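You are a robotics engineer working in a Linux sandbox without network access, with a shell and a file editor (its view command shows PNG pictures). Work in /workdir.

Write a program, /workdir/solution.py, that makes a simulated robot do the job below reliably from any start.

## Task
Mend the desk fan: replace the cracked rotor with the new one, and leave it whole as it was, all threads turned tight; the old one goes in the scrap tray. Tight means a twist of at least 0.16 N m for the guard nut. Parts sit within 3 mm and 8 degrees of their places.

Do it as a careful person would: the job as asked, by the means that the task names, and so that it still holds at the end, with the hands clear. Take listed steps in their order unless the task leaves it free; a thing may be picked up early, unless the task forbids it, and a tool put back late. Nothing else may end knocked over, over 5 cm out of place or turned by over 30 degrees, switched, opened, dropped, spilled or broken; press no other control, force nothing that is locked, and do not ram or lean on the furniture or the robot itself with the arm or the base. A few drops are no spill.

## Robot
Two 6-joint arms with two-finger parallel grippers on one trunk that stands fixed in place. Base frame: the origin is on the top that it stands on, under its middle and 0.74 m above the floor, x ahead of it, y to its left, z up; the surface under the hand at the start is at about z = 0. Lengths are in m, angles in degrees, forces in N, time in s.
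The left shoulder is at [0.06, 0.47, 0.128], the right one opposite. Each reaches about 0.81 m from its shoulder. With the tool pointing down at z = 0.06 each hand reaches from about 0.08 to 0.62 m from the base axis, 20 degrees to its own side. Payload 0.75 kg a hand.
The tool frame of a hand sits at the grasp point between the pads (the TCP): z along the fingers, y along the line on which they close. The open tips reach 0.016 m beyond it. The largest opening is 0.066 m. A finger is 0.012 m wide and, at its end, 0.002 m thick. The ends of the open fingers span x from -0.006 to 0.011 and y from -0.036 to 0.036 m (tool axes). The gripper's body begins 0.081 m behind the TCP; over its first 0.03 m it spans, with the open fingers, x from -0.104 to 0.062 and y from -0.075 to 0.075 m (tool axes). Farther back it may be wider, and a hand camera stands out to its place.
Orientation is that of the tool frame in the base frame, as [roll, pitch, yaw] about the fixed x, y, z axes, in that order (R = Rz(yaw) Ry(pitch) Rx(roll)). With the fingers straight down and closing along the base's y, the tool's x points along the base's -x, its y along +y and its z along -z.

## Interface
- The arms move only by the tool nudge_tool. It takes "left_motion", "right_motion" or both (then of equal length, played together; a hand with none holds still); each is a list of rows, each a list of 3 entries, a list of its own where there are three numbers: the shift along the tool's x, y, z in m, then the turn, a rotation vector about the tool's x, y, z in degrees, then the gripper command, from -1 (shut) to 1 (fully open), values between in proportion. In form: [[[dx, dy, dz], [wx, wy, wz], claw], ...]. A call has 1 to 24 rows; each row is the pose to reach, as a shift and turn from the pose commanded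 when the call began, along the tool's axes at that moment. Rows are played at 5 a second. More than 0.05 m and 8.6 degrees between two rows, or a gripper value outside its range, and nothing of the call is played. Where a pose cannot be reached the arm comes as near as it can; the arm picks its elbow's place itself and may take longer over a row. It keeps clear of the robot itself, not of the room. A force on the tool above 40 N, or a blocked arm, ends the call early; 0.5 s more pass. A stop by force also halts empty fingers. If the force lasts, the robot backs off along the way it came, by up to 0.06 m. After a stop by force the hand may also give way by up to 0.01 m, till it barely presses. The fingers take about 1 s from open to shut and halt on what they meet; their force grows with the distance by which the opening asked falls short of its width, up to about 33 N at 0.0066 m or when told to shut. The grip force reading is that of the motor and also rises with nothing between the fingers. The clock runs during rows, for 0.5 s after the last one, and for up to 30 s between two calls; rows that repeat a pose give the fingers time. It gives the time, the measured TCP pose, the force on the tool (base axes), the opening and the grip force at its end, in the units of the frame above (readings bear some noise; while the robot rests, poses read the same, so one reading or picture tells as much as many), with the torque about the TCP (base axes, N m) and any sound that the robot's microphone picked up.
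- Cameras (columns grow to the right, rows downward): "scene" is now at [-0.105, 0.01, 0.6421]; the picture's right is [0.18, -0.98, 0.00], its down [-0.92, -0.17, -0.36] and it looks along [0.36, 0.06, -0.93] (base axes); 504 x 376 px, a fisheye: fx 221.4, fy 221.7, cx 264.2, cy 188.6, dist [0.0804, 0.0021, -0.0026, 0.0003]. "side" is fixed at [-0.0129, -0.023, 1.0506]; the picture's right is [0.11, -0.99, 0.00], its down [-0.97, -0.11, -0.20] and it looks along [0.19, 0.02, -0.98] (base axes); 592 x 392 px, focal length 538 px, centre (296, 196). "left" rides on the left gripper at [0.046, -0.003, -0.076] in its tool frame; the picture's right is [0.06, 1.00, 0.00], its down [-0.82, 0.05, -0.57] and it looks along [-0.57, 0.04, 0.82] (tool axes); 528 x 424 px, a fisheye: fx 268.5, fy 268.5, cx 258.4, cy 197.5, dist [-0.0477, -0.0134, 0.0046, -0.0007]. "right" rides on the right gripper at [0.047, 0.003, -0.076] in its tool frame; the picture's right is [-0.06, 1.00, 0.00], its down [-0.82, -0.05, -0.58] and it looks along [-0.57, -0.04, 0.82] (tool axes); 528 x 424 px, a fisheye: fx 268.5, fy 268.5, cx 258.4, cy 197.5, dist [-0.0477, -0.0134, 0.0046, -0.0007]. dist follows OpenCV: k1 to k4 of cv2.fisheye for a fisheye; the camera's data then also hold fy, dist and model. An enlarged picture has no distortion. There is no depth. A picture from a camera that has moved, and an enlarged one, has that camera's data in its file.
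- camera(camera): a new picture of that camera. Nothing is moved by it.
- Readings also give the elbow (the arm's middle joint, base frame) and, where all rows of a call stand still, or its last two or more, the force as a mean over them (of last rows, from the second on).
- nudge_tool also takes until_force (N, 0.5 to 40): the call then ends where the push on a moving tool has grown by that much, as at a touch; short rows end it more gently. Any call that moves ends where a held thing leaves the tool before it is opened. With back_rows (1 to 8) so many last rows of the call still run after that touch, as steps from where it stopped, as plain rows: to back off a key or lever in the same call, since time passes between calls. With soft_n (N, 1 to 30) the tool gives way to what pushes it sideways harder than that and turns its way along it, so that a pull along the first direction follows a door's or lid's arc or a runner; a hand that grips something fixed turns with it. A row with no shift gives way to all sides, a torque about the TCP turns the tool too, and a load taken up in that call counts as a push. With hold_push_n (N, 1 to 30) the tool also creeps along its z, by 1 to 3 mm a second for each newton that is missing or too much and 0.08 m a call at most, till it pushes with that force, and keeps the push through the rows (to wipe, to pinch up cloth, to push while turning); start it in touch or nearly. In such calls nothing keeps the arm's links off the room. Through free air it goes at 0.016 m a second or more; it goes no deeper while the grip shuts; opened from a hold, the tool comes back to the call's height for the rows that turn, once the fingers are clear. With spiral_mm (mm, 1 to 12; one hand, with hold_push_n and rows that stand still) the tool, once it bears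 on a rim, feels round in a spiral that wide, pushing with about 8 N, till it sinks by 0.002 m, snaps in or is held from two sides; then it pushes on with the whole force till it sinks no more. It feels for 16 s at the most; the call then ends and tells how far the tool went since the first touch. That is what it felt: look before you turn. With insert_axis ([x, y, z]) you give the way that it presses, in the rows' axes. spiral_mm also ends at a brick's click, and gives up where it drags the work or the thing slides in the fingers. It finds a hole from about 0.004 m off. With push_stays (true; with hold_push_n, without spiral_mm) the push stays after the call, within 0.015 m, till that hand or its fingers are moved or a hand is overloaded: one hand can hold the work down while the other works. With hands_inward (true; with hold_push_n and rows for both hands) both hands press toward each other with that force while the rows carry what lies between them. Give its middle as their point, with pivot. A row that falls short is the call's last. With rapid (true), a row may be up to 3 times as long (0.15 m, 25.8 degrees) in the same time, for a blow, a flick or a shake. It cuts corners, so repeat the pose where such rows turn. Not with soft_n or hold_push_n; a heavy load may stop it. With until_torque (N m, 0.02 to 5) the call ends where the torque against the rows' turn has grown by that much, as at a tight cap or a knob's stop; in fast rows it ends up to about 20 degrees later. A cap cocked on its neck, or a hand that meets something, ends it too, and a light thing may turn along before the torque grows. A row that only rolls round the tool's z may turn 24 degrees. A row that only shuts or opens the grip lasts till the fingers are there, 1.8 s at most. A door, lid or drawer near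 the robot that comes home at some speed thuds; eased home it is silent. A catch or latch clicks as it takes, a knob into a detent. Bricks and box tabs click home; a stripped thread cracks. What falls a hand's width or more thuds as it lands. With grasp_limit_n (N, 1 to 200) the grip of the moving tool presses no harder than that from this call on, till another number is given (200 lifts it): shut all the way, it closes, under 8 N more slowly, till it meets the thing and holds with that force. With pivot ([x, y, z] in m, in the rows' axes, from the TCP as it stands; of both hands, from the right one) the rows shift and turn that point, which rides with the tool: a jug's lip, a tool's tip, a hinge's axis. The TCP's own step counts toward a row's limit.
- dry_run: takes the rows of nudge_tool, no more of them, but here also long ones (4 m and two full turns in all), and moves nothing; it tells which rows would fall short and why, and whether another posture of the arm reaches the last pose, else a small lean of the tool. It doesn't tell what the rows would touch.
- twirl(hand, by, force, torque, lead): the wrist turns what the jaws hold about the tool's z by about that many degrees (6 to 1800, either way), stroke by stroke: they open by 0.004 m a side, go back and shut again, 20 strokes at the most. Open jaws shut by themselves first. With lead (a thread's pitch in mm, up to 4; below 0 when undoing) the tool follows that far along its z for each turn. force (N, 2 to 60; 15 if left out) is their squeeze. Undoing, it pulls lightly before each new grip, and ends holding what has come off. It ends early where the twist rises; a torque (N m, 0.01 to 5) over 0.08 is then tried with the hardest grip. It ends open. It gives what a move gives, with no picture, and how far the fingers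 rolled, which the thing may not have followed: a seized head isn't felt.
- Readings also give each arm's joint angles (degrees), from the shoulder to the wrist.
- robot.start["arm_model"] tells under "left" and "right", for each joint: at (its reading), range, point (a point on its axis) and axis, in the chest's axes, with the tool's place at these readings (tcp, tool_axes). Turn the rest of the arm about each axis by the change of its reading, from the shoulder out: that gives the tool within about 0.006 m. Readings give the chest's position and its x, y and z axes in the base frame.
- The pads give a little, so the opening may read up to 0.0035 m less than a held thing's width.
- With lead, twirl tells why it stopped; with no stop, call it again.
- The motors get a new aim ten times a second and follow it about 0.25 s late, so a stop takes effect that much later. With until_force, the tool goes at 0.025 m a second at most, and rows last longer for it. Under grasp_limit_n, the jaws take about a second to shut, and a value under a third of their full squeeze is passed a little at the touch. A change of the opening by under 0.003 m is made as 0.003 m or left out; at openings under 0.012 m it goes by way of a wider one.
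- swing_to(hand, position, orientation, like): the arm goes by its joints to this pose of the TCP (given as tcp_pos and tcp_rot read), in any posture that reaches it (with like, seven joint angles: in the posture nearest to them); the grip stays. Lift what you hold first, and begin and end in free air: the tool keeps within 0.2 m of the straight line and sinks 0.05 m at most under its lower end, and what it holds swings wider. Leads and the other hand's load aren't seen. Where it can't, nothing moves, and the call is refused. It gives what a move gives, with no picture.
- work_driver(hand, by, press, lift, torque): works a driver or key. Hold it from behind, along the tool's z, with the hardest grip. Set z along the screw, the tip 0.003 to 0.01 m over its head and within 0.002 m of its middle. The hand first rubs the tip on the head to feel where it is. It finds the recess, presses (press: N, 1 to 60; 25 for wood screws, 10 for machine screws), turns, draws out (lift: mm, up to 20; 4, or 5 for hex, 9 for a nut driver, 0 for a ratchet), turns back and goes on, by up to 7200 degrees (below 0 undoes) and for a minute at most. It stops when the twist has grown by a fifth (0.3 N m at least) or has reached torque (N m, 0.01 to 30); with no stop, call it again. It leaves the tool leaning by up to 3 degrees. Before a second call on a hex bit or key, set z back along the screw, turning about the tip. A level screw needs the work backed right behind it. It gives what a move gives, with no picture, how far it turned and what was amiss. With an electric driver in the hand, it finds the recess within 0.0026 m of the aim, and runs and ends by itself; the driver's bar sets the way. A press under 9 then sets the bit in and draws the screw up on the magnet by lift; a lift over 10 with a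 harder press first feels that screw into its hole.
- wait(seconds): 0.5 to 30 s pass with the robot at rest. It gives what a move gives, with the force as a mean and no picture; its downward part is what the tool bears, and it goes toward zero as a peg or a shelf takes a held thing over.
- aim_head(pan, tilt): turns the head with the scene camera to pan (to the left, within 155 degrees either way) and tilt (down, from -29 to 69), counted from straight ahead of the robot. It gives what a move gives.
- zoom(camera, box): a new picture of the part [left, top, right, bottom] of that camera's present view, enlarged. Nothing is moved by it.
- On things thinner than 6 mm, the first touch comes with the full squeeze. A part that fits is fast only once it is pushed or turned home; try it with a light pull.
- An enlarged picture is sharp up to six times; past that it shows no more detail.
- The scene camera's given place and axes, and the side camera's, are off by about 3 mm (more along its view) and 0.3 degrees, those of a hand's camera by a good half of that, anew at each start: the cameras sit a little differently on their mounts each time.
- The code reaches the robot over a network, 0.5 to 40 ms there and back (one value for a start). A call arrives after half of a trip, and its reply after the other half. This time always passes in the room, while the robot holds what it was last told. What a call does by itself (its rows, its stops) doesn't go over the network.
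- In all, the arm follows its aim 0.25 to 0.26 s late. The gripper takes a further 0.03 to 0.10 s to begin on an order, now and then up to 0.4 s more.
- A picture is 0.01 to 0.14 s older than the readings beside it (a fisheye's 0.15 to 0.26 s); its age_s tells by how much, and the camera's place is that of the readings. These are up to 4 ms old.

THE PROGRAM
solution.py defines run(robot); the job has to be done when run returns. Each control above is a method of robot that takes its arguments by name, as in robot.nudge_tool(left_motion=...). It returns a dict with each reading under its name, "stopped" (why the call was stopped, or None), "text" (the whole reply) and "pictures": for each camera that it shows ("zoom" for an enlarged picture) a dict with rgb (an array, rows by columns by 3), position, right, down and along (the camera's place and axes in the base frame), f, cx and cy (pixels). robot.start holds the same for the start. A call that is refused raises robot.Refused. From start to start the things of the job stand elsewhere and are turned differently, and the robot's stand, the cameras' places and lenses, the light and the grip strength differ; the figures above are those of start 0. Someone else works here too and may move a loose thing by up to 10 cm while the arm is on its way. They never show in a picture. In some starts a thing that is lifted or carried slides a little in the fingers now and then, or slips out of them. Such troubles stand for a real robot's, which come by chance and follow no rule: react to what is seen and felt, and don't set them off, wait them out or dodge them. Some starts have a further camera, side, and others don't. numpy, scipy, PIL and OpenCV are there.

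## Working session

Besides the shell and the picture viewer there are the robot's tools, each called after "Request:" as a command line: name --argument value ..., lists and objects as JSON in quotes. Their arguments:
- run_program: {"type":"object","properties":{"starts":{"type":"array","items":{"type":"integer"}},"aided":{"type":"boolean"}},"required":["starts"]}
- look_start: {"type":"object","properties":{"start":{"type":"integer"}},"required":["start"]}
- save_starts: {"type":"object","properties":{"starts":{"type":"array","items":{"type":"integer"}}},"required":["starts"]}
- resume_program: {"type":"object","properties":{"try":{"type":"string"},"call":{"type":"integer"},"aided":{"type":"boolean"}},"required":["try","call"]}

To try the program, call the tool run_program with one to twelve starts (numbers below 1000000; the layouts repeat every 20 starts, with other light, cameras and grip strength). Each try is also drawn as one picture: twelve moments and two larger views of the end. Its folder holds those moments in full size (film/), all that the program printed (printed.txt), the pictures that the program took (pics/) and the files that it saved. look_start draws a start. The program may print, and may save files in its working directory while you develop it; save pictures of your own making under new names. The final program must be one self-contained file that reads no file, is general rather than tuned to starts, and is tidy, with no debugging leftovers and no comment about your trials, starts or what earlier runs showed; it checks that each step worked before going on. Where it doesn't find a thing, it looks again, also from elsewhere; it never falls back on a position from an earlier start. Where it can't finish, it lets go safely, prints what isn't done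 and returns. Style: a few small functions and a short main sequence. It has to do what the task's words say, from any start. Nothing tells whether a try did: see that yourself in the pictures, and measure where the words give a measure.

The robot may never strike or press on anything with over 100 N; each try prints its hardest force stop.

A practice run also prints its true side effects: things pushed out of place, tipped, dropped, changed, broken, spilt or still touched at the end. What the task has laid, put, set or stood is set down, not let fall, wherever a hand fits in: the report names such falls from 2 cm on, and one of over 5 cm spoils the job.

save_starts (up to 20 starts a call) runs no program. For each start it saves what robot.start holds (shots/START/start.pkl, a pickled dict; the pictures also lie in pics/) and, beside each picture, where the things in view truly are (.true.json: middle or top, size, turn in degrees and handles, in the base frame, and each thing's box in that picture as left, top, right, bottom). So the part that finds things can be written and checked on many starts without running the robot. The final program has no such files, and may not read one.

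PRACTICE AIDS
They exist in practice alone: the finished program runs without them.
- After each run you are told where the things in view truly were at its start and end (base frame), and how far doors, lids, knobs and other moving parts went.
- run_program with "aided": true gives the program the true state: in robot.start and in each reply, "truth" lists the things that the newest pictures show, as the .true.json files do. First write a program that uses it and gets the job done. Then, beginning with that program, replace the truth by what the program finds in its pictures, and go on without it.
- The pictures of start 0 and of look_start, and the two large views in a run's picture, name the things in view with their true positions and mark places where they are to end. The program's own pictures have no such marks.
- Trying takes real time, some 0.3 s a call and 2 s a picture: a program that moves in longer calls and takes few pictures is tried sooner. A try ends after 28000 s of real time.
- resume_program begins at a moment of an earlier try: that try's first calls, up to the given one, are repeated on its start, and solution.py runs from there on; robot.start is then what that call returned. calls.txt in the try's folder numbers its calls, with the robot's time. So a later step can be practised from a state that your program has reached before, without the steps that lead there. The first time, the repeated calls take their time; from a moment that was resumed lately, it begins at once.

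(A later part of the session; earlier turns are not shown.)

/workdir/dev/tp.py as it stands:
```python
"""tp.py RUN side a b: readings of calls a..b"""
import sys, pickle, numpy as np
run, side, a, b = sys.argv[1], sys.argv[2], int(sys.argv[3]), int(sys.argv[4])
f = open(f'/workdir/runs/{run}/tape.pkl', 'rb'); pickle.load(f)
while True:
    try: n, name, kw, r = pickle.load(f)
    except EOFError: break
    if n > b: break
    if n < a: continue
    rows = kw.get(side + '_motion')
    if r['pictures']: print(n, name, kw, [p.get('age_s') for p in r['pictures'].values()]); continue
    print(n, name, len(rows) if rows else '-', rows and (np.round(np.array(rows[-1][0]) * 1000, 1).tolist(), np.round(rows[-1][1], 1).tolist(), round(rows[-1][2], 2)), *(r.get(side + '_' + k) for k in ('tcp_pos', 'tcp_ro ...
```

```bash
cd /workdir && grep -v "^ *[0-9]* *fit \|settle" runs/061_start64/log.txt | head -90 | cut -c1-260; python3 dev/tp.py 061_start64 right 20 116 | cut -c1-260
```

```text
   0    0 left camera at [47.6 -2.2 -76.7] [46.9 -2.4 -76.4] q 0.97
   0    0 right camera at [45.6 2.6 -71.9] [45.9 2.9 -75.3] q 1.00
   0    0 ==== step 0 taking the right nut off
   7   12   fit fan S q 0.87 n 354 d [7.0 -3.5 -3.7 -0.2 0.6 13.2] sd [0.4 0.1 0.5 0.2 0.1 0.1] at [340.0 -47.5 95.3] y-77 t0.7 TRUE [343.0 -41.0 53.0] y-76.0 t0
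   7   12   fit fan S q 0.47 n 366 d [6.3 -1.9 2.4 1.4 -0.6 11.6] sd [0.8 0.2 1.0 0.3 0.3 0.2] at [339.3 -45.9 101.4] y-78 t1.5 TRUE [343.0 -41.0 53.0] y-76.0 t0
   9   17   free ahead 0.480
   9   17   spot [135.0 -140.0 0.0] margin 0.010
   9   17   spot [327.0 -269.0 0.0] margin 0.006
  12   23   fit fan r q 0.82 n 259 d [8.5 1.7 -2.6 -3.1 -1.9 6.7] sd [0.3 0.1 0.8 0.2 0.4 0.1] at [369.1 -133.4 96.4] y-70 t3.7 TRUE [343.0 -41.0 53.0] y-76.0 t0
  12   23   tilt right [-3.6 0.8 0.0]
  14   26   fit fan r q 0.80 n 152 d [0.8 -0.3 1.9 -0.2 0.5 0.1] sd [0.3 0.1 0.6 0.3 0.6 0.2] at [367.1 -129.8 98.2] y-70 t0.5 TRUE [343.0 -41.0 53.0] y-76.0 t0
  15   26   fit nut r q 0.98 n 64 d [-0.2 -0.2 0.6 0.0 0.0 -0.0] sd [0.3 0.1 0.7 0.1 0.1 0.1] at [366.9 -130.0 98.8] y-70 t0.5 TRUE [364.0 -129.0 106.0] y-76.0 t0
  22   35   fit nut r q 0.97 n 60 d [2.3 0.2 -0.2 -0.0 -0.0 0.0] sd [0.2 0.2 0.5 0.1 0.1 0.1] at [368.2 -128.9 97.9] y69 t0.0 TRUE [364.0 -129.0 106.0] y-76.0 t0
  26   40   !! nudge_tool ['stopped in row 2 (right hand): the held thing left the tool; the commanded pose is now the measured one']
  26   40 TROUBLE taking the right nut off stopped in row 2 (right hand): the held thing left the tool; the commanded pose is now the measured one
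  41   58   fit fan S q 0.89 n 351 d [-13.0 13.8 -2.9 -0.3 0.7 9.6] sd [0.4 0.1 0.6 0.1 0.1 0.1] at [327.0 -33.7 96.1] y-67 t0.8 TRUE [331.0 -28.0 53.0] y-67.0 t0
  41   58   fit fan S q 0.48 n 366 d [-14.1 15.6 3.5 1.2 -0.2 13.0] sd [0.8 0.1 1.1 0.2 0.3 0.2] at [325.9 -31.8 102.5] y-64 t1.2 TRUE [331.0 -28.0 53.0] y-67.0 t0
  43   63   free ahead 0.480
  43   63   spot [129.0 -143.0 0.0] margin 0.009
  43   63   spot [321.0 -260.0 0.0] margin 0.010
  46   69   fit fan r q 0.81 n 233 d [6.1 5.0 -1.3 -0.6 0.3 6.3] sd [0.3 0.2 0.9 0.3 0.4 0.2] at [368.0 -111.7 97.7] y-61 t0.7 TRUE [331.0 -28.0 53.0] y-67.0 t0
  46   69   tilt right [-3.8 1.4 0.0]
  48   73   fit fan r q 0.85 n 154 d [0.7 -0.7 0.5 0.0 0.6 0.4] sd [0.2 0.2 0.6 0.3 0.6 0.1] at [369.0 -111.5 98.4] y-61 t0.6 TRUE [331.0 -28.0 53.0] y-67.0 t0
  49   73   fit nut r q 0.98 n 64 d [0.2 -0.0 -0.2 0.0 -0.0 -0.0] sd [0.3 0.2 0.6 0.1 0.1 0.1] at [369.2 -111.5 98.2] y-61 t0.6 TRUE [366.0 -110.0 106.0] y-107.0 t0
  56   81   fit nut r q 0.93 n 61 d [0.5 0.6 -0.2 0.0 -0.0 0.0] sd [0.1 0.3 0.5 0.1 0.1 0.1] at [370.2 -110.5 97.0] y69 t0.0 TRUE [366.0 -110.0 106.0] y-107.0 t0
  65   99   stroke -328 j7 -164.2 twist -0.36 [373.1 -112.2 122.9] 0.0244 [-2.7 -5.2 -6. ]
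  71  107   fit nut r q 0.97 n 59 d [1.3 -0.6 -1.9 0.0 0.0 0.0] sd [0.2 0.3 0.5 0.1 0.1 0.1] at [374.1 -112.7 97.5] y63 t0.0 TRUE [370.0 -113.0 106.0] y-144.0 t0
  77  119   stroke -334 j7 -164.8 twist -0.45 [378.9 -116.5 120.2] 0.0246 [-4.1 -6.2 -5.8]
  83  127   fit nut r q 0.95 n 62 d [-0.3 0.3 0.8 0.0 0.0 -0.0] sd [0.2 0.3 0.5 0.1 0.1 0.1] at [379.5 -117.4 97.7] y63 t0.0 TRUE [375.0 -117.0 106.0] y-174.0 t0
  88  137   stroke -334 j7 -164.5 twist -0.40 [383.2 -121.0 121.7] 0.0244 [-2.3 -6.2 -2.9]
  94  145   fit nut r q 0.93 n 59 d [-0.6 0.1 -1.0 0.0 -0.0 0.0] sd [0.2 0.3 0.5 0.1 0.1 0.1] at [382.6 -121.4 97.2] y62 t0.0 TRUE [379.0 -121.0 106.0] y155.0 t0
  99  156   stroke -334 j7 -165.0 twist -0.27 [385.4 -125.3 120.7] 0.0244 [ 2.1 -0.5 -1.7]
 105  164   fit nut r q 1.00 n 60 d [0.7 0.5 0.8 0.0 -0.0 -0.0] sd [0.2 0.2 0.5 0.1 0.1 0.1] at [385.8 -124.5 97.4] y62 t0.0 TRUE [382.0 -124.0 106.0] y125.0 t0
 109  172   stroke -334 j7 -165.8 twist -0.07 [386.1 -123.6 121.7] 0.0217 [-0.1  1.  -3.1]
 115  180   fit nut r q 0.00 n 61 d [0.0 0.0 0.0 0.0 0.0 0.0] sd [8.0 8.0 4.0 0.1 0.1 0.1] at [387.5 -124.7 96.7] y62 t0.0 TRUE [370.0 -91.0 107.0] y105.0 t0
 115  180 TROUBLE taking the right nut off the nut is not where it was
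 130  199   fit fan S q 0.25 n 354 d [24.8 26.6 0.2 0.5 -0.2 -17.1] sd [2.0 0.5 2.4 0.6 0.5 0.5] at [351.8 -7.1 99.2] y-84 t0.5 TRUE [421.0 -17.0 53.0] y-124.0 t0
 130  199   fit fan S q 0.25 n 367 d [-6.1 16.9 -1.9 -0.2 -0.1 4.1] sd [2.2 0.7 2.4 0.7 0.8 0.9] at [320.8 -16.8 97.1] y-63 t0.2 TRUE [421.0 -17.0 53.0] y-124.0 t0
 131  199   fit fan S q 0.73 n 351 d [4.6 -0.3 -4.9 -0.5 0.3 -34.6] sd [0.6 0.1 0.7 0.1 0.2 0.1] at [418.6 -23.3 94.1] y-125 t0.6 TRUE [421.0 -17.0 53.0] y-124.0 t0
 131  199   fit fan S q 0.43 n 364 d [3.8 -4.0 2.8 2.1 0.9 -39.8] sd [1.3 0.2 1.5 0.2 0.3 0.2] at [417.8 -27.0 101.8] y-130 t2.2 TRUE [421.0 -17.0 53.0] y-124.0 t0
 135  214   fit fan r q 0.77 n 265 d [4.9 7.6 -5.0 0.2 -1.6 6.1] sd [0.2 0.3 0.2 0.3 0.3 0.1] at [423.5 -15.7 94.0] y-119 t1.6 TRUE [421.0 -17.0 53.0] y-124.0 t0
 135  214   tilt right [-4.8 0.2 0.0]
 138  219   fit fan r q 0.80 n 230 d [0.9 -0.5 2.8 -0.4 0.8 0.2] sd [0.1 0.2 0.1 0.2 0.2 0.1] at [422.3 -16.6 96.7] y-118 t0.9 TRUE [421.0 -17.0 53.0] y-124.0 t0
 145  234   slid [-28.0 -7.0 0.0 0.0 0.0 16.0] [7.8 6.2 0.6 1.6 -1.1 -0.7] [14.7 17.6 10.5]
 146  234     true [('k fan', [0.401, -0.016, 0.054], -109.0, 2), ('guard', [0.4, -0.016, 0.105], -110.0, 2), ('rotor', [0.399, -0.017, 0.079], -109.0, 2)]
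 147  235   slid [-28.0 -7.0 0.0 0.0 0.0 16.0] [0.2 -1.3 0.8 1.5 -0.8 -0.1] [20.7 25.1 12.7]
 148  235     true [('k fan', [0.394, -0.023, 0.054], -109.0, 1), ('guard', [0.393, -0.024, 0.105], -109.0, 1), ('rotor', [0.392, -0.025, 0.079], -109.0, 1)]
 163  252   fit fan S q 0.71 n 355 d [-26.5 -5.2 -4.3 -0.3 0.5 15.7] sd [0.5 0.1 0.6 0.1 0.1 0.2] at [392.1 -28.5 94.7] y-109 t0.5 TRUE [395.0 -22.0 53.0] y-109.0 t0
 163  252   fit fan S q 0.46 n 367 d [-27.2 -6.5 1.3 -2.2 -0.0 17.3] sd [0.9 0.2 1.0 0.2 0.2 0.3] at [391.4 -29.8 100.3] y-107 t2.1 TRUE [395.0 -22.0 53.0] y-109.0 t0
 165  256   free ahead 0.540
 165  256   spot [174.0 -89.0 0.0] margin 0.011
 165  256   spot [297.0 -233.0 0.0] margin 0.010
 169  264   fit fan r q 0.87 n 213 d [2.7 6.8 -4.6 0.7 1.3 6.1] sd [0.4 0.1 1.0 0.4 0.3 0.2] at [365.8 -106.9 94.4] y-103 t1.5 TRUE [395.0 -22.0 53.0] y-109.0 t0
 169  264   tilt right [-3.4 0.6 0.0]
 171  267   fit fan r q 0.76 n 160 d [1.3 -0.3 -0.3 0.6 -0.4 0.6] sd [0.3 0.1 0.6 0.3 0.7 0.2] at [369.3 -108.2 94.1] y-102 t0.8 TRUE [395.0 -22.0 53.0] y-109.0 t0
 172  267   fit nut r q 0.98 n 64 d [0.0 -0.0 0.0 -0.0 0.0 -0.0] sd [0.3 0.1 0.6 0.1 0.1 0.1] at [369.3 -108.2 98.7] y-102 t0.8 TRUE [366.0 -107.0 107.0] y120.0 t0
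 179  275   fit nut r q 0.95 n 59 d [2.4 1.0 0.5 -0.0 -0.0 -0.0] sd [0.1 0.2 0.5 0.1 0.1 0.1] at [370.2 -107.7 97.9] y65 t0.0 TRUE [366.0 -107.0 107.0] y120.0 t0
 186  290   stroke -332 j7 -165.7 twist -0.06 [371.6 -108.9 122.4] 0.0248 [-2.3 -4.3 -2.4]
 192  297   fit nut r q 0.98 n 64 d [0.4 0.9 -0.7 -0.0 0.0 -0.0] sd [0.1 0.2 0.5 0.1 0.1 0.1] at [372.1 -108.0 99.1] y65 t0.0 TRUE [368.0 -108.0 108.0] y92.0 t0
 196  306   stroke -333 j7 -166.0 twist -0.06 [373.2 -108.3 122.2] 0.0247 [-6.1 -7.7 -5.3]
 199  308   fit fan r q 0.32 n 95 d [-5.7 -2.7 1.6 -1.4 4.1 7.0] sd [0.8 0.6 2.8 1.0 1.7 0.6] at [367.5 -111.0 95.7] y-95 t3.8 TRUE [390.0 -33.0 64.0] y-110.0 t12
 199  308   fit fan r q 0.65 n 85 d [-2.1 -0.7 5.4 -0.6 3.8 -2.2] sd [0.5 0.3 1.4 0.5 1.5 0.5] at [370.2 -109.2 125.9] y-104 t11.3 TRUE [390.0 -33.0 64.0] y-110.0 t12
 199  308   behind standing 0.32 hanging 0.65
 200  308     true [('k fan', [0.39, -0.033, 0.065], -110.0, 12), ('d nut', [0.368, -0.108, 0.136], 72.0, 12)]
 201  312 TROUBLE taking the right nut off the nut is still on its thread
 217  332   fit fan S q 0.71 n 356 d [-2.7 -8.3 -4.6 -0.3 0.4 0.7] sd [0.5 0.1 0.6 0.1 0.1 0.2] at [389.4 -36.7 94.4] y-108 t0.5 TRUE [392.0 -30.0 53.0] y-108.0 t0
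 217  332   fit fan S q 0.45 n 364 d [-0.7 -8.7 -6.8 0.4 -5.6 1.9] sd [0.7 0.1 0.8 0.3 0.2 0.3] at [391.4 -37.2 92.2] y-107 t5.6 TRUE [392.0 -30.0 53.0] y-108.0 t0
 221  344   fit fan r q 0.79 n 269 d [3.5 4.3 -6.1 -0.5 -0.3 6.1] sd [0.1 0.3 0.2 0.4 0.2 0.2] at [392.9 -32.4 92.9] y-102 t0.6 TRUE [392.0 -30.0 53.0] y-108.0 t0
 221  344   tilt right [-4.0 0.7 0.0]
 224  349   fit fan r q 0.70 n 245 d [1.6 1.6 1.5 0.3 -0.2 0.1] sd [0.1 0.3 0.1 0.2 0.2 0.1] at [394.0 -30.2 94.4] y-102 t0.4 TRUE [392.0 -30.0 53.0] y-108.0 t0
 227  355   slid [-28.0 -7.0 0.0 0.0 0.0 16.0] [6.1 3.7 1.6 1.8 -1.1 -0.8] [18.4 26.2 13.7]
 228  355     true [('k fan', [0.37, -0.032, 0.055], -93.0, 2), ('guard', [0.369, -0.033, 0.105], -93.0, 2), ('rotor', [0.368, -0.035, 0.079], -93.0, 2)]
 229  356   slid [-28.0 -7.0 0.0 0.0 0.0 16.0] [0.9 -0.7 1.5 1.5 -1.0 0.3] [18.3 24.3 14.1]
 230  356     true [('k fan', [0.365, -0.037, 0.054], -92.0, 1), ('guard', [0.364, -0.038, 0.105], -92.0, 1), ('rotor', [0.363, -0.039, 0.079], -92.0, 1)]
 245  373   fit fan S q 0.72 n 355 d [-25.6 -5.4 -5.1 -0.2 0.4 14.3] sd [0.4 0.1 0.5 0.2 0.1 0.2] at [363.8 -42.1 93.9] y-94 t0.4 TRUE [366.0 -36.0 53.0] y-92.0 t0
 245  373   fit fan S q 0.45 n 367 d [-27.2 -3.8 2.0 1.3 -0.7 13.0] sd [0.8 0.2 1.0 0.2 0.2 0.3] at [362.2 -40.6 101.0] y-95 t1.4 TRUE [366.0 -36.0 53.0] y-92.0 t0
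 247  378   free ahead 0.534
 247  378   spot [153.0 -122.0 0.0] margin 0.010
 247  378   spot [327.0 -266.0 0.0] margin 0.010
 251  385   fit fan r q 0.81 n 159 d [6.6 6.4 -3.9 1.1 0.5 8.4] sd [0.4 0.1 0.9 0.3 0.6 0.2] at [364.3 -125.5 95.1] y-86 t1.2 TRUE [366.0 -36.0 53.0] y-92.0 t0
 251  385   tilt right [-2.8 0.3 0.0]
 253  388   fit fan r q 0.80 n 178 d [1.1 -0.8 -0.4 0.1 -0.4 0.2] sd [0.3 0.1 0.5 0.2 0.5 0.1] at [366.2 -127.8 94.7] y-85 t0.4 TRUE [366.0 -36.0 53.0] y-92.0 t0
 254  388   fit nut r q 1.00 n 64 d [-0.1 -0.0 0.1 -0.0 -0.0 -0.0] sd [0.3 0.1 0.6 0.1 0.1 0.1] at [366.1 -127.8 100.7] y-85 t0.4 TRUE [363.0 -126.0 109.0] y90.0 t0
 261  396   fit nut r q 0.97 n 59 d [0.9 -0.9 -0.4 -0.0 -0.0 0.0] sd [0.2 0.2 0.5 0.1 0.1 0.1] at [366.3 -127.8 100.1] y-144 t0.0 TRUE [363.0 -126.0 109.0] y90.0 t0
 265  402   stroke -180 j7 -165.1 twist -0.07 [368.1 -127.5 121.2] 0.0248 [-2.1 -1.4 -3.6]
 268  405   fit fan r q 0.36 n 80 d [-9.2 -2.8 0.2 0.2 0.2 7.5] sd [1.0 0.5 3.5 1.0 1.2 0.6] at [358.9 -130.3 94.9] y-78 t0.3 TRUE [366.0 -47.0 67.0] y-99.0 t15
 268  405   fit fan r q 0.34 n 77 d [-10.8 10.0 -0.8 -0.3 -0.3 -1.2] sd [1.3 0.7 3.2 0.7 1.4 0.9] at [356.4 -116.7 123.1] y-87 t11.4 TRUE [366.0 -47.0 67.0] y-99.0 t15
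 268  405   behind standing 0.36 hanging 0.34
 269  405     true [('k fan', [0.366, -0.047, 0.067], -99.0, 15), ('d nut', [0.364, -0.125, 0.139], -82.0, 15)]
 271  413   !! nudge_tool ['stopped in row 7 (right hand): the force on the tool passed its limit at 57 N (the readings are from after the stop); the commanded pose is now the measured one']
20 nudge_tool 7 ([0.0, 0.0, 0.0], [0.0, 0.0, 132.0], 0.14) [0.3662, -0.1301, 0.1239] [177.3, 2.0, 68.8] [7.2, 8.2, -2.0] [-0.07, 0.14, 0.0] 0.038 0.1 j7 161.0 
21 nudge_tool 2 ([0.0, 0.0, 0.0], [0.0, -0.0, -0.0], 0.14) [0.3663, -0.1301, 0.1242] [177.3, 2.0, 68.6] [7.4, 8.0, -1.6] [-0.04, 0.21, 0.0] 0.038 0.1 j7 161.3 
22 camera {'camera': 'right'} [0.233]
23 nudge_tool 8 ([0.1, 0.4, 20.9], [0.5, -2.2, -0.5], 0.14) [0.3681, -0.1305, 0.119] [177.0, 2.0, 68.7] [-5.7, -7.2, 0.0] [0.23, -0.12, 0.01] 0.038 0.1 j7 161.3 
24 nudge_tool 2 ([0.0, 0.0, 0.0], [0.0, 0.0, -0.0], -1.0) [0.3674, -0.131, 0.1176] [177.2, 2.5, 68.7] [-1.3, -2.3, 3.7] [-0.1, 0.26, -0.04] 0.0243 32.6 j7 161.3 
25 nudge_tool 2 ([1.4, 1.5, -10.3], [-0.5, 1.3, -0.0], -1.0) [0.3682, -0.1303, 0.1182] [177.1, 2.3, 68.7] [-9.9, -9.5, -9.1] [0.22, -0.23, 0.04] 0.0243 33.0 j7 161.2 
26 nudge_tool 15 ([-0.0, 0.0, -0.9], [-0.0, 0.0, 32.0], -1.0) [0.3735, -0.1347, 0.1192] [178.7, 4.1, 105.3] [5.8, 6.2, 6.3] [-0.3, 0.24, 0.01] 0.0 25.4 j7 124.1 stopped in row 2 (right hand): the held thing left the tool;
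27 nudge_tool 2 ([0.5, 1.4, -4.2], [-0.2, 0.1, 0.2], -1.0) [0.3734, -0.1349, 0.121] [178.8, 4.2, 105.0] [-6.7, -8.3, -3.6] [0.32, -0.24, 0.06] 0.0 25.8 j7 124.5 
28 nudge_tool 2 ([0.0, 0.0, 0.0], [0.0, 0.0, -0.0], -0.58) [0.3732, -0.1345, 0.1211] [178.8, 4.0, 104.9] [-1.0, -0.4, -0.5] [-0.19, 0.04, -0.01] 0.014 0.0 j7 124.5 
29 nudge_tool 2 ([-0.5, 0.2, -7.0], [-0.7, 0.5, 0.0], -0.58) [0.3739, -0.1344, 0.123] [178.8, 3.9, 104.9] [1.3, 2.5, -2.3] [-0.19, 0.04, -0.02] 0.014 0.1 j7 124.4 
30 nudge_tool 2 ([-0.3, 0.2, -5.1], [-0.5, 0.3, 0.0], -0.58) [0.3739, -0.1346, 0.1233] [178.8, 4.0, 104.9] [1.0, -0.1, -7.9] [0.35, -0.19, 0.02] 0.014 0.0 j7 124.4 
31 nudge_tool 2 ([-0.3, 0.2, -4.8], [-0.5, 0.3, 0.0], -0.58) [0.3742, -0.1346, 0.126] [178.4, 3.8, 104.8] [3.2, 3.1, -5.4] [0.09, 0.06, 0.04] 0.014 0.2 j7 124.5 
32 nudge_tool 5 ([-2.1, 0.7, -34.9], [-0.0, 0.0, 0.0], -0.58) [0.3737, -0.1341, 0.1609] [178.2, 3.7, 104.6] [-0.7, 1.0, -6.8] [0.31, -0.15, -0.03] 0.014 0.0 j7 124.3 
33 swing_to - None [0.3738, -0.1341, 0.1614] [178.1, 3.7, 104.6] [0.2, 0.4, -7.3] [0.33, -0.22, -0.01] 0.014 0.1 j7 124.3 
34 nudge_tool 24 ([-211.9, -40.8, -147.0], [3.0, 1.4, -63.5], -0.58) [0.3798, -0.344, 0.3237] [-177.3, 0.5, 168.4] [13.8, 6.1, 10.9] [-0.18, 0.3, -0.08] 0.014 0.0 j7 33.6 
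35 nudge_tool 9 ([12.9, -66.5, 2.9], [0.6, 1.1, -23.4], -0.58) [0.3542, -0.4075, 0.3247] [-177.2, -1.6, -168.4] [12.2, 4.3, 9.1] [-0.15, 0.23, -0.1] 0.014 0.1 j7 1.2 
36 swing_to - None [0.354, -0.4076, 0.325] [-176.6, -1.6, -168.2] [-6.2, -1.7, -8.0] [0.16, -0.29, -0.01] 0.014 0.0 j7 1.2 
37 swing_to - None [0.354, -0.4076, 0.3251] [-176.6, -1.6, -168.2] [-5.0, -2.0, -6.0] [0.14, -0.12, 0.01] 0.014 0.1 j7 1.2 
38 swing_to - None [0.354, -0.4076, 0.3252] [-176.6, -1.6, -168.2] [-4.9, -1.4, -6.3] [0.12, -0.08, 0.02] 0.014 0.1 j7 1.2 
39 aim_head - None [0.354, -0.4077, 0.3252] [-176.5, -1.6, -168.2] [-5.5, -1.9, -3.9] [0.1, -0.04, 0.02] 0.014 0.0 j7 1.2 
40 camera {'camera': 'scene'} [0.229]
41 zoom {'camera': 'scene', 'box': [234, 103, 324, 193]} [0.245]
42 aim_head - None [0.3542, -0.4076, 0.3256] [-176.5, -1.5, -168.2] [-2.8, 0.4, -2.0] [0.1, -0.08, -0.01] 0.014 0.0 j7 1.2 
43 camera {'camera': 'scene'} [0.23]
44 nudge_tool 2 ([0.0, -0.0, 0.0], [-0.0, -0.0, 0.0], 0.35) [0.3539, -0.4078, 0.3257] [-176.5, -1.6, -168.2] [-4.9, -2.1, -4.4] [0.2, -0.32, 0.13] 0.045 0.0 j7 1.2 
45 nudge_tool 22 ([-70.7, 291.3, 129.7], [-0.0, -2.3, -10.7], 0.35) [0.3613, -0.1171, 0.1806] [-176.2, 0.5, -157.1] [0.0, 1.3, 5.5] [-0.18, 0.12, 0.03] 0.045 0.1 j7 28.1 
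46 camera {'camera': 'right'} [0.228]
47 nudge_tool 8 ([-9.1, 5.5, 31.9], [0.4, 0.2, -6.1], 0.35) [0.3681, -0.1109, 0.1472] [-175.8, 0.1, -151.1] [0.8, 1.6, 4.4] [-0.33, 0.17, -0.05] 0.045 0.0 j7 22.4 
48 camera {'camera': 'right'} [0.247]
49 camera {'camera': 'right'} [0.243]
50 nudge_tool 8 ([-0.5, 0.7, 25.8], [-0.4, 0.6, -0.5], 0.35) [0.3697, -0.111, 0.12] [-176.4, -1.0, -150.7] [-5.6, -6.4, -0.4] [0.15, -0.1, -0.02] 0.045 0.0 j7 21.6 
51 nudge_tool 2 ([-0.2, 0.1, 0.3], [-0.0, 0.1, 0.0], 0.35) [0.3698, -0.111, 0.1199] [-176.4, -1.0, -150.7] [-5.7, -6.4, 1.4] [0.16, -0.08, -0.01] 0.045 0.0 j7 21.6 
52 nudge_tool 2 ([-0.0, 0.0, -0.0], [-0.0, -0.0, -0.0], 0.14) [0.3697, -0.1111, 0.1197] [-176.3, -1.0, -150.7] [-0.8, -1.0, 3.7] [-0.18, 0.21, -0.03] 0.038 0.0 j7 21.6 
53 nudge_tool 2 ([0.4, -1.3, -20.7], [-0.8, -2.4, -0.0], 0.14) [0.3696, -0.112, 0.1204] [-176.1, -1.1, -150.7] [4.2, 5.0, -6.7] [0.37, -0.2, 0.04] 0.038 0.0 j7 21.6 
54 nudge_tool 7 ([-0.0, 0.0, 0.0], [0.0, 0.0, 140.4], 0.14) [0.3695, -0.1115, 0.1229] [177.7, 2.8, 69.6] [13.2, 16.5, 1.0] [-0.29, 0.16, 0.02] 0.038 0.0 j7 161.2 
55 nudge_tool 2 ([0.0, 0.0, 0.0], [-0.0, 0.0, 0.0], 0.14) [0.3696, -0.1115, 0.1231] [177.6, 2.7, 69.3] [11.4, 13.4, 0.7] [-0.26, 0.15, 0.03] 0.038 0.1 j7 161.6 
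56 camera {'camera': 'right'} [0.215]
57 nudge_tool 8 ([0.0, -0.8, 21.2], [-0.1, -1.9, -0.4], 0.14) [0.3713, -0.1117, 0.1183] [177.0, 2.7, 69.3] [-5.0, -5.6, 0.5] [0.04, -0.07, 0.01] 0.038 0.0 j7 161.8 
58 nudge_tool 8 ([-0.2, -1.0, -0.9], [-0.0, 0.0, -0.0], 0.14) [0.3694, -0.1128, 0.1221] [176.7, 2.4, 69.5] [1.4, 0.6, 5.5] [-0.29, 0.23, 0.0] 0.038 0.1 j7 161.8 
59 nudge_tool 8 ([1.1, -0.1, 1.8], [0.2, -0.2, 0.1], 0.14) [0.3689, -0.112, 0.1191] [177.0, 2.9, 69.0] [-3.9, -4.6, 2.4] [-0.23, 0.25, -0.01] 0.038 0.1 j7 162.3 
60 nudge_tool 8 ([0.6, 0.5, -0.3], [-0.0, 0.2, -0.2], 0.14) [0.3693, -0.1111, 0.1164] [177.1, 3.1, 69.4] [-10.9, -12.5, -2.4] [0.12, 0.03, 0.03] 0.038 0.1 j7 161.9 
61 nudge_tool 8 ([-0.2, 0.6, -2.1], [-0.1, 0.3, 0.1], 0.14) [0.3716, -0.1109, 0.1215] [176.8, 2.2, 69.4] [-2.0, -3.2, 3.1] [0.09, -0.05, 0.06] 0.038 0.0 j7 161.7 
62 nudge_tool 8 ([-0.7, -1.1, 1.4], [0.1, -0.3, 0.1], 0.14) [0.3696, -0.1118, 0.1196] [177.0, 2.7, 69.5] [-4.2, -4.8, 3.3] [-0.27, 0.25, -0.03] 0.038 0.0 j7 161.8 
63 nudge_tool 2 ([0.0, 0.0, 0.0], [0.0, 0.0, -0.0], -1.0) [0.3698, -0.1119, 0.1195] [176.9, 2.7, 69.4] [-2.5, -4.7, 3.4] [-0.01, 0.33, 0.01] 0.0244 33.0 j7 161.8 
64 nudge_tool 2 ([1.2, 1.5, -11.0], [-0.5, 1.4, -0.0], -1.0) [0.3699, -0.1111, 0.1205] [176.9, 2.5, 69.4] [-8.7, -10.0, -9.1] [0.05, -0.41, 0.01] 0.0244 32.7 j7 161.9 
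65 nudge_tool 15 ([-0.0, 0.0, -0.9], [-0.0, 0.0, 32.0], -1.0) [0.3731, -0.1122, 0.1229] [175.9, 0.1, 35.2] [-2.7, -5.2, -6.0] [-0.05, -0.07, -0.36] 0.0244 33.1 j7 -164.2 
66 nudge_tool 2 ([0.4, 2.1, 8.7], [-0.4, -1.0, 2.3], -1.0) [0.3735, -0.1125, 0.1225] [175.8, 0.2, 34.8] [-2.4, -6.0, 2.9] [0.09, 0.33, -0.03] 0.0244 32.7 j7 -163.8 
67 nudge_tool 2 ([0.0, 0.0, 0.0], [0.0, -0.0, 0.0], 0.14) [0.3728, -0.1121, 0.1219] [175.8, 0.2, 34.8] [-3.5, -4.5, 2.1] [-0.25, 0.23, 0.0] 0.0374 0.1 j7 -163.7 
68 nudge_tool 2 ([-0.2, 1.5, -20.8], [0.6, 2.4, 0.0], 0.14) [0.3728, -0.1117, 0.1222] [175.8, 0.1, 35.0] [1.7, 1.5, -6.4] [0.06, -0.12, -0.03] 0.0374 0.2 j7 -163.9 
69 nudge_tool 16 ([-0.0, 0.0, 0.0], [-0.0, 0.0, -28.2], 0.14) [0.3728, -0.111, 0.1257] [176.2, 1.9, 63.6] [5.3, 5.4, -3.2] [0.06, 0.07, -0.01] 0.0374 0.1 j7 167.5 
70 nudge_tool 2 ([0.0, 0.0, 0.0], [-0.0, -0.0, 0.0], 0.14) [0.3728, -0.111, 0.126] [176.2, 1.8, 63.2] [5.2, 5.6, -3.2] [0.04, 0.09, 0.04] 0.0374 0.0 j7 167.9 
71 camera {'camera': 'right'} [0.227]
72 nudge_tool 8 ([-0.9, -0.6, 23.7], [0.9, -2.8, 0.1], 0.14) [0.3727, -0.1117, 0.1206] [176.6, 2.2, 63.1] [-3.5, -2.4, 2.6] [-0.07, 0.07, -0.02] 0.0374 0.1 j7 167.8 
73 nudge_tool 8 ([-0.8, 1.2, 0.5], [0.1, -0.1, -0.1], 0.14) [0.3727, -0.1129, 0.1215] [176.6, 2.3, 63.1] [0.3, 1.3, 5.6] [-0.24, 0.21, -0.03] 0.0374 0.1 j7 167.8 
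74 nudge_tool 8 ([-0.1, 0.7, 1.1], [0.1, -0.0, -0.0], 0.14) [0.3731, -0.1138, 0.1184] [176.8, 2.6, 63.0] [-7.4, -7.7, 0.5] [-0.06, 0.04, -0.04] 0.0374 0.0 j7 167.7 
75 nudge_tool 2 ([0.0, 0.0, 0.0], [0.0, -0.0, -0.0], -1.0) [0.3735, -0.1139, 0.1173] [176.8, 2.7, 63.0] [-9.8, -11.7, 0.9] [0.3, -0.35, -0.02] 0.0244 33.0 j7 167.7 
76 nudge_tool 2 ([1.4, 1.3, -11.0], [-0.4, 1.4, -0.0], -1.0) [0.374, -0.1133, 0.1185] [176.7, 2.6, 63.1] [-8.3, -9.8, -7.2] [0.2, -0.03, -0.01] 0.0244 32.9 j7 167.6 
77 nudge_tool 16 ([-0.0, 0.1, -0.9], [0.0, -0.0, 26.1], -1.0) [0.3789, -0.1165, 0.1202] [175.6, 0.7, 35.0] [-4.1, -6.2, -5.8] [0.02, -0.16, -0.44] 0.0246 32.6 j7 -164.8 
78 nudge_tool 3 ([0.8, 5.1, 10.9], [-0.6, -1.4, 2.0], -1.0) [0.3796, -0.1176, 0.1196] [175.7, 0.8, 35.2] [-4.0, -5.0, 2.2] [0.32, 0.11, -0.01] 0.0246 33.1 j7 -165.2 
79 nudge_tool 2 ([0.0, -0.0, 0.0], [0.0, 0.0, -0.0], 0.14) [0.3798, -0.1177, 0.1194] [175.7, 0.8, 35.2] [-5.2, -4.3, 2.7] [-0.08, 0.09, -0.05] 0.0376 0.1 j7 -165.2 
80 nudge_tool 2 ([-0.3, 1.6, -20.8], [0.6, 2.4, 0.0], 0.14) [0.3798, -0.1176, 0.1208] [175.6, 0.8, 35.2] [2.8, 1.3, -5.8] [0.09, -0.08, 0.05] 0.0376 0.0 j7 -165.2 
81 nudge_tool 16 ([0.0, -0.0, 0.0], [-0.0, 0.0, -27.3], 0.14) [0.38, -0.1169, 0.1238] [176.3, 2.4, 63.0] [8.6, 10.4, -0.1] [-0.22, 0.33, -0.06] 0.0376 0.0 j7 167.1 
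82 nudge_tool 2 ([-0.0, 0.0, 0.0], [0.0, -0.0, 0.0], 0.14) [0.3799, -0.1166, 0.1241] [176.3, 2.3, 62.5] [2.0, 2.9, -3.4] [0.11, -0.16, 0.09] 0.0376 0.0 j7 167.5 
83 camera {'camera': 'right'} [0.231]
84 nudge_tool 8 ([-1.4, -0.5, 20.9], [0.9, -2.1, -0.2], 0.14) [0.3805, -0.1191, 0.1195] [176.8, 2.4, 62.5] [-8.8, -9.7, -1.5] [0.15, -0.09, 0.04] 0.0376 0.1 j7 167.1 
85 nudge_tool 8 ([0.0, -1.1, -0.6], [-0.1, 0.0, 0.0], 0.14) [0.3789, -0.1182, 0.1199] [176.8, 2.5, 62.6] [-8.7, -10.3, -1.2] [0.14, -0.11, 0.03] 0.0376 0.1 j7 167.3 
86 nudge_tool 2 ([0.0, 0.0, 0.0], [0.0, -0.0, 0.0], -1.0) [0.3791, -0.1183, 0.1199] [176.7, 2.5, 62.5] [-8.1, -8.5, 0.4] [0.19, -0.36, -0.01] 0.0244 33.0 j7 167.3 
87 nudge_tool 2 ([1.3, 1.4, -11.0], [-0.4, 1.4, -0.0], -1.0) [0.3792, -0.1183, 0.12] [176.6, 2.5, 62.5] [-4.5, -6.5, -5.2] [0.23, -0.32, 0.01] 0.0244 33.3 j7 167.4 
88 nudge_tool 16 ([-0.0, 0.1, -0.9], [0.0, -0.0, 26.5], -1.0) [0.3832, -0.121, 0.1217] [175.6, 0.5, 34.0] [-2.3, -6.2, -2.9] [-0.02, -0.12, -0.39] 0.0244 33.0 j7 -164.5 
89 nudge_tool 3 ([-0.2, 4.2, 10.5], [-0.7, -1.3, 2.1], -1.0) [0.383, -0.1212, 0.1215] [175.6, 0.7, 33.9] [-10.3, -11.7, -1.5] [0.5, -0.2, -0.02] 0.0244 32.7 j7 -164.4 
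90 nudge_tool 2 ([0.0, 0.0, 0.0], [-0.0, 0.0, -0.0], 0.14) [0.3832, -0.1215, 0.1207] [175.6, 0.8, 33.8] [-11.6, -11.9, -3.9] [0.15, -0.1, 0.0] 0.0374 0.1 j7 -164.4 
91 nudge_tool 2 ([-0.3, 1.6, -20.7], [0.6, 2.4, 0.0], 0.14) [0.3833, -0.1211, 0.1224] [175.6, 0.6, 34.1] [2.2, 2.1, -7.2] [0.19, -0.25, -0.03] 0.0374 0.0 j7 -164.6 
92 nudge_tool 16 ([0.0, 0.0, 0.0], [0.0, -0.0, -27.8], 0.14) [0.3835, -0.1206, 0.1257] [176.3, 2.0, 62.3] [13.4, 14.9, 1.7] [-0.22, 0.23, 0.03] 0.0374 0.0 j7 167.1 
93 nudge_tool 2 ([0.0, -0.0, 0.0], [0.0, -0.0, 0.0], 0.14) [0.3837, -0.1207, 0.126] [176.2, 2.0, 62.0] [8.0, 9.1, -3.3] [0.19, -0.05, 0.03] 0.0374 0.0 j7 167.5 
94 camera {'camera': 'right'} [0.245]
95 nudge_tool 8 ([-1.5, -2.0, 22.7], [1.0, -2.3, -0.2], 0.14) [0.3828, -0.1212, 0.1217] [176.6, 2.0, 61.9] [-4.5, -3.4, 2.6] [0.12, -0.08, 0.01] 0.0374 0.1 j7 167.4 
96 nudge_tool 8 ([-0.8, -0.1, 1.4], [0.1, -0.3, -0.1], 0.14) [0.3824, -0.1231, 0.1203] [176.7, 2.4, 62.1] [-0.8, -1.2, 4.4] [-0.16, 0.17, 0.03] 0.0374 0.2 j7 167.1 
97 nudge_tool 2 ([-0.0, 0.0, 0.0], [-0.0, -0.0, -0.0], -1.0) [0.3819, -0.1227, 0.1197] [176.9, 2.4, 62.1] [-5.2, -5.1, 3.2] [0.08, -0.42, -0.02] 0.0244 33.4 j7 167.1 
98 nudge_tool 2 ([1.3, 1.3, -11.0], [-0.4, 1.4, -0.0], -1.0) [0.3819, -0.1226, 0.1197] [176.9, 2.4, 62.1] [-7.2, -8.7, -5.8] [0.36, 0.09, 0.01] 0.0244 32.5 j7 167.1 
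99 nudge_tool 16 ([-0.0, 0.1, -0.9], [0.0, -0.0, 26.4], -1.0) [0.3854, -0.1253, 0.1207] [175.8, 0.5, 34.0] [2.1, -0.5, -1.7] [-0.11, 0.18, -0.29] 0.0244 32.8 j7 -165.0 
100 nudge_tool 3 ([-1.0, 3.2, 11.6], [-0.4, -1.4, 1.7], -1.0) [0.3846, -0.1253, 0.1202] [175.8, 0.6, 33.6] [2.1, 2.3, 10.6] [-0.13, 0.24, -0.13] 0.0244 32.8 j7 -164.6 
101 nudge_tool 2 ([0.0, 0.0, 0.0], [0.0, 0.0, 0.0], 0.14) [0.3851, -0.125, 0.1191] [175.8, 0.4, 33.8] [2.2, 1.4, 4.8] [-0.28, 0.27, -0.01] 0.0374 0.1 j7 -164.8 
102 nudge_tool 2 ([-0.3, 1.5, -20.7], [0.6, 2.4, 0.0], 0.14) [0.3849, -0.1249, 0.1201] [175.8, 0.4, 34.0] [7.4, 7.4, -3.8] [0.11, -0.01, -0.03] 0.0374 0.1 j7 -165.0 
103 nudge_tool 16 ([-0.0, 0.0, 0.0], [0.0, 0.0, -27.5], 0.14) [0.3854, -0.1257, 0.1226] [176.5, 2.2, 61.6] [5.2, 4.5, -4.2] [0.3, -0.08, 0.06] 0.0374 0.1 j7 167.2 
104 nudge_tool 2 ([-0.0, -0.0, 0.0], [0.0, 0.0, 0.0], 0.14) [0.3853, -0.1257, 0.1228] [176.4, 2.2, 61.6] [10.1, 11.9, 0.3] [-0.07, 0.14, 0.0] 0.0374 0.0 j7 167.3 
105 camera {'camera': 'right'} [0.245]
106 nudge_tool 8 ([-0.1, -1.5, 21.4], [0.9, -2.4, -0.1], 0.14) [0.3854, -0.1254, 0.1202] [176.7, 2.4, 61.6] [-1.9, -2.9, 2.6] [-0.31, 0.24, -0.01] 0.0374 0.2 j7 167.2 
107 nudge_tool 2 ([0.0, 0.0, 0.0], [-0.0, 0.0, -0.0], -1.0) [0.3856, -0.1256, 0.1197] [176.8, 2.4, 61.5] [-6.3, -6.2, 1.1] [0.13, -0.45, 0.0] 0.0244 32.8 j7 167.1 
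108 nudge_tool 2 ([1.3, 1.3, -11.0], [-0.4, 1.4, -0.0], -1.0) [0.3854, -0.1255, 0.1195] [176.8, 2.4, 61.5] [0.7, -2.7, -2.8] [-0.16, 0.43, 0.01] 0.0244 32.8 j7 167.2 
109 nudge_tool 16 ([-0.0, 0.1, -0.9], [0.0, -0.0, 26.5], -1.0) [0.3861, -0.1236, 0.1217] [176.1, 0.3, 34.7] [-0.1, 1.0, -3.1] [-0.14, 0.14, -0.08] 0.0217 32.4 j7 -165.8 
110 nudge_tool 3 ([-0.4, -1.6, 10.3], [-0.1, -1.1, 0.5], -1.0) [0.3866, -0.1243, 0.1208] [176.4, 0.4, 34.7] [-6.0, -7.5, 2.6] [0.43, -0.09, 0.06] 0.0217 33.3 j7 -166.2 
111 nudge_tool 2 ([0.0, 0.0, 0.0], [0.0, 0.0, -0.0], 0.14) [0.3875, -0.1247, 0.1192] [176.1, 0.6, 34.8] [-4.2, -5.7, 0.5] [0.14, 0.01, 0.0] 0.0377 0.0 j7 -166.1 
112 nudge_tool 2 ([-0.2, 1.4, -20.7], [0.5, 2.4, -0.0], 0.14) [0.3871, -0.1245, 0.1214] [176.2, 0.3, 34.8] [9.0, 9.5, -2.1] [-0.12, -0.03, 0.0] 0.0377 0.1 j7 -166.1 
113 nudge_tool 16 ([0.0, 0.0, 0.0], [0.0, -0.0, -27.4], 0.14) [0.386, -0.1249, 0.126] [176.6, 1.7, 62.9] [4.4, 4.0, -1.8] [0.23, -0.2, 0.14] 0.0378 0.4 j7 165.7 
114 nudge_tool 2 ([0.0, 0.0, 0.0], [0.0, -0.0, 0.0], 0.14) [0.3859, -0.1249, 0.1262] [176.6, 1.7, 62.4] [4.3, 5.2, -2.5] [-0.03, 0.0, 0.07] 0.0377 0.1 j7 166.3 
115 camera {'camera': 'right'} [0.247]
116 nudge_tool 3 ([-1.2, -0.6, 16.3], [0.6, -2.0, -0.3], 0.14) [0.386, -0.1249, 0.1263] [176.6, 1.7, 62.4] [-4.1, -4.9, 7.1] [-0.06, 0.39, 0.02] 0.0377 0.0 j7 166.2 
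```

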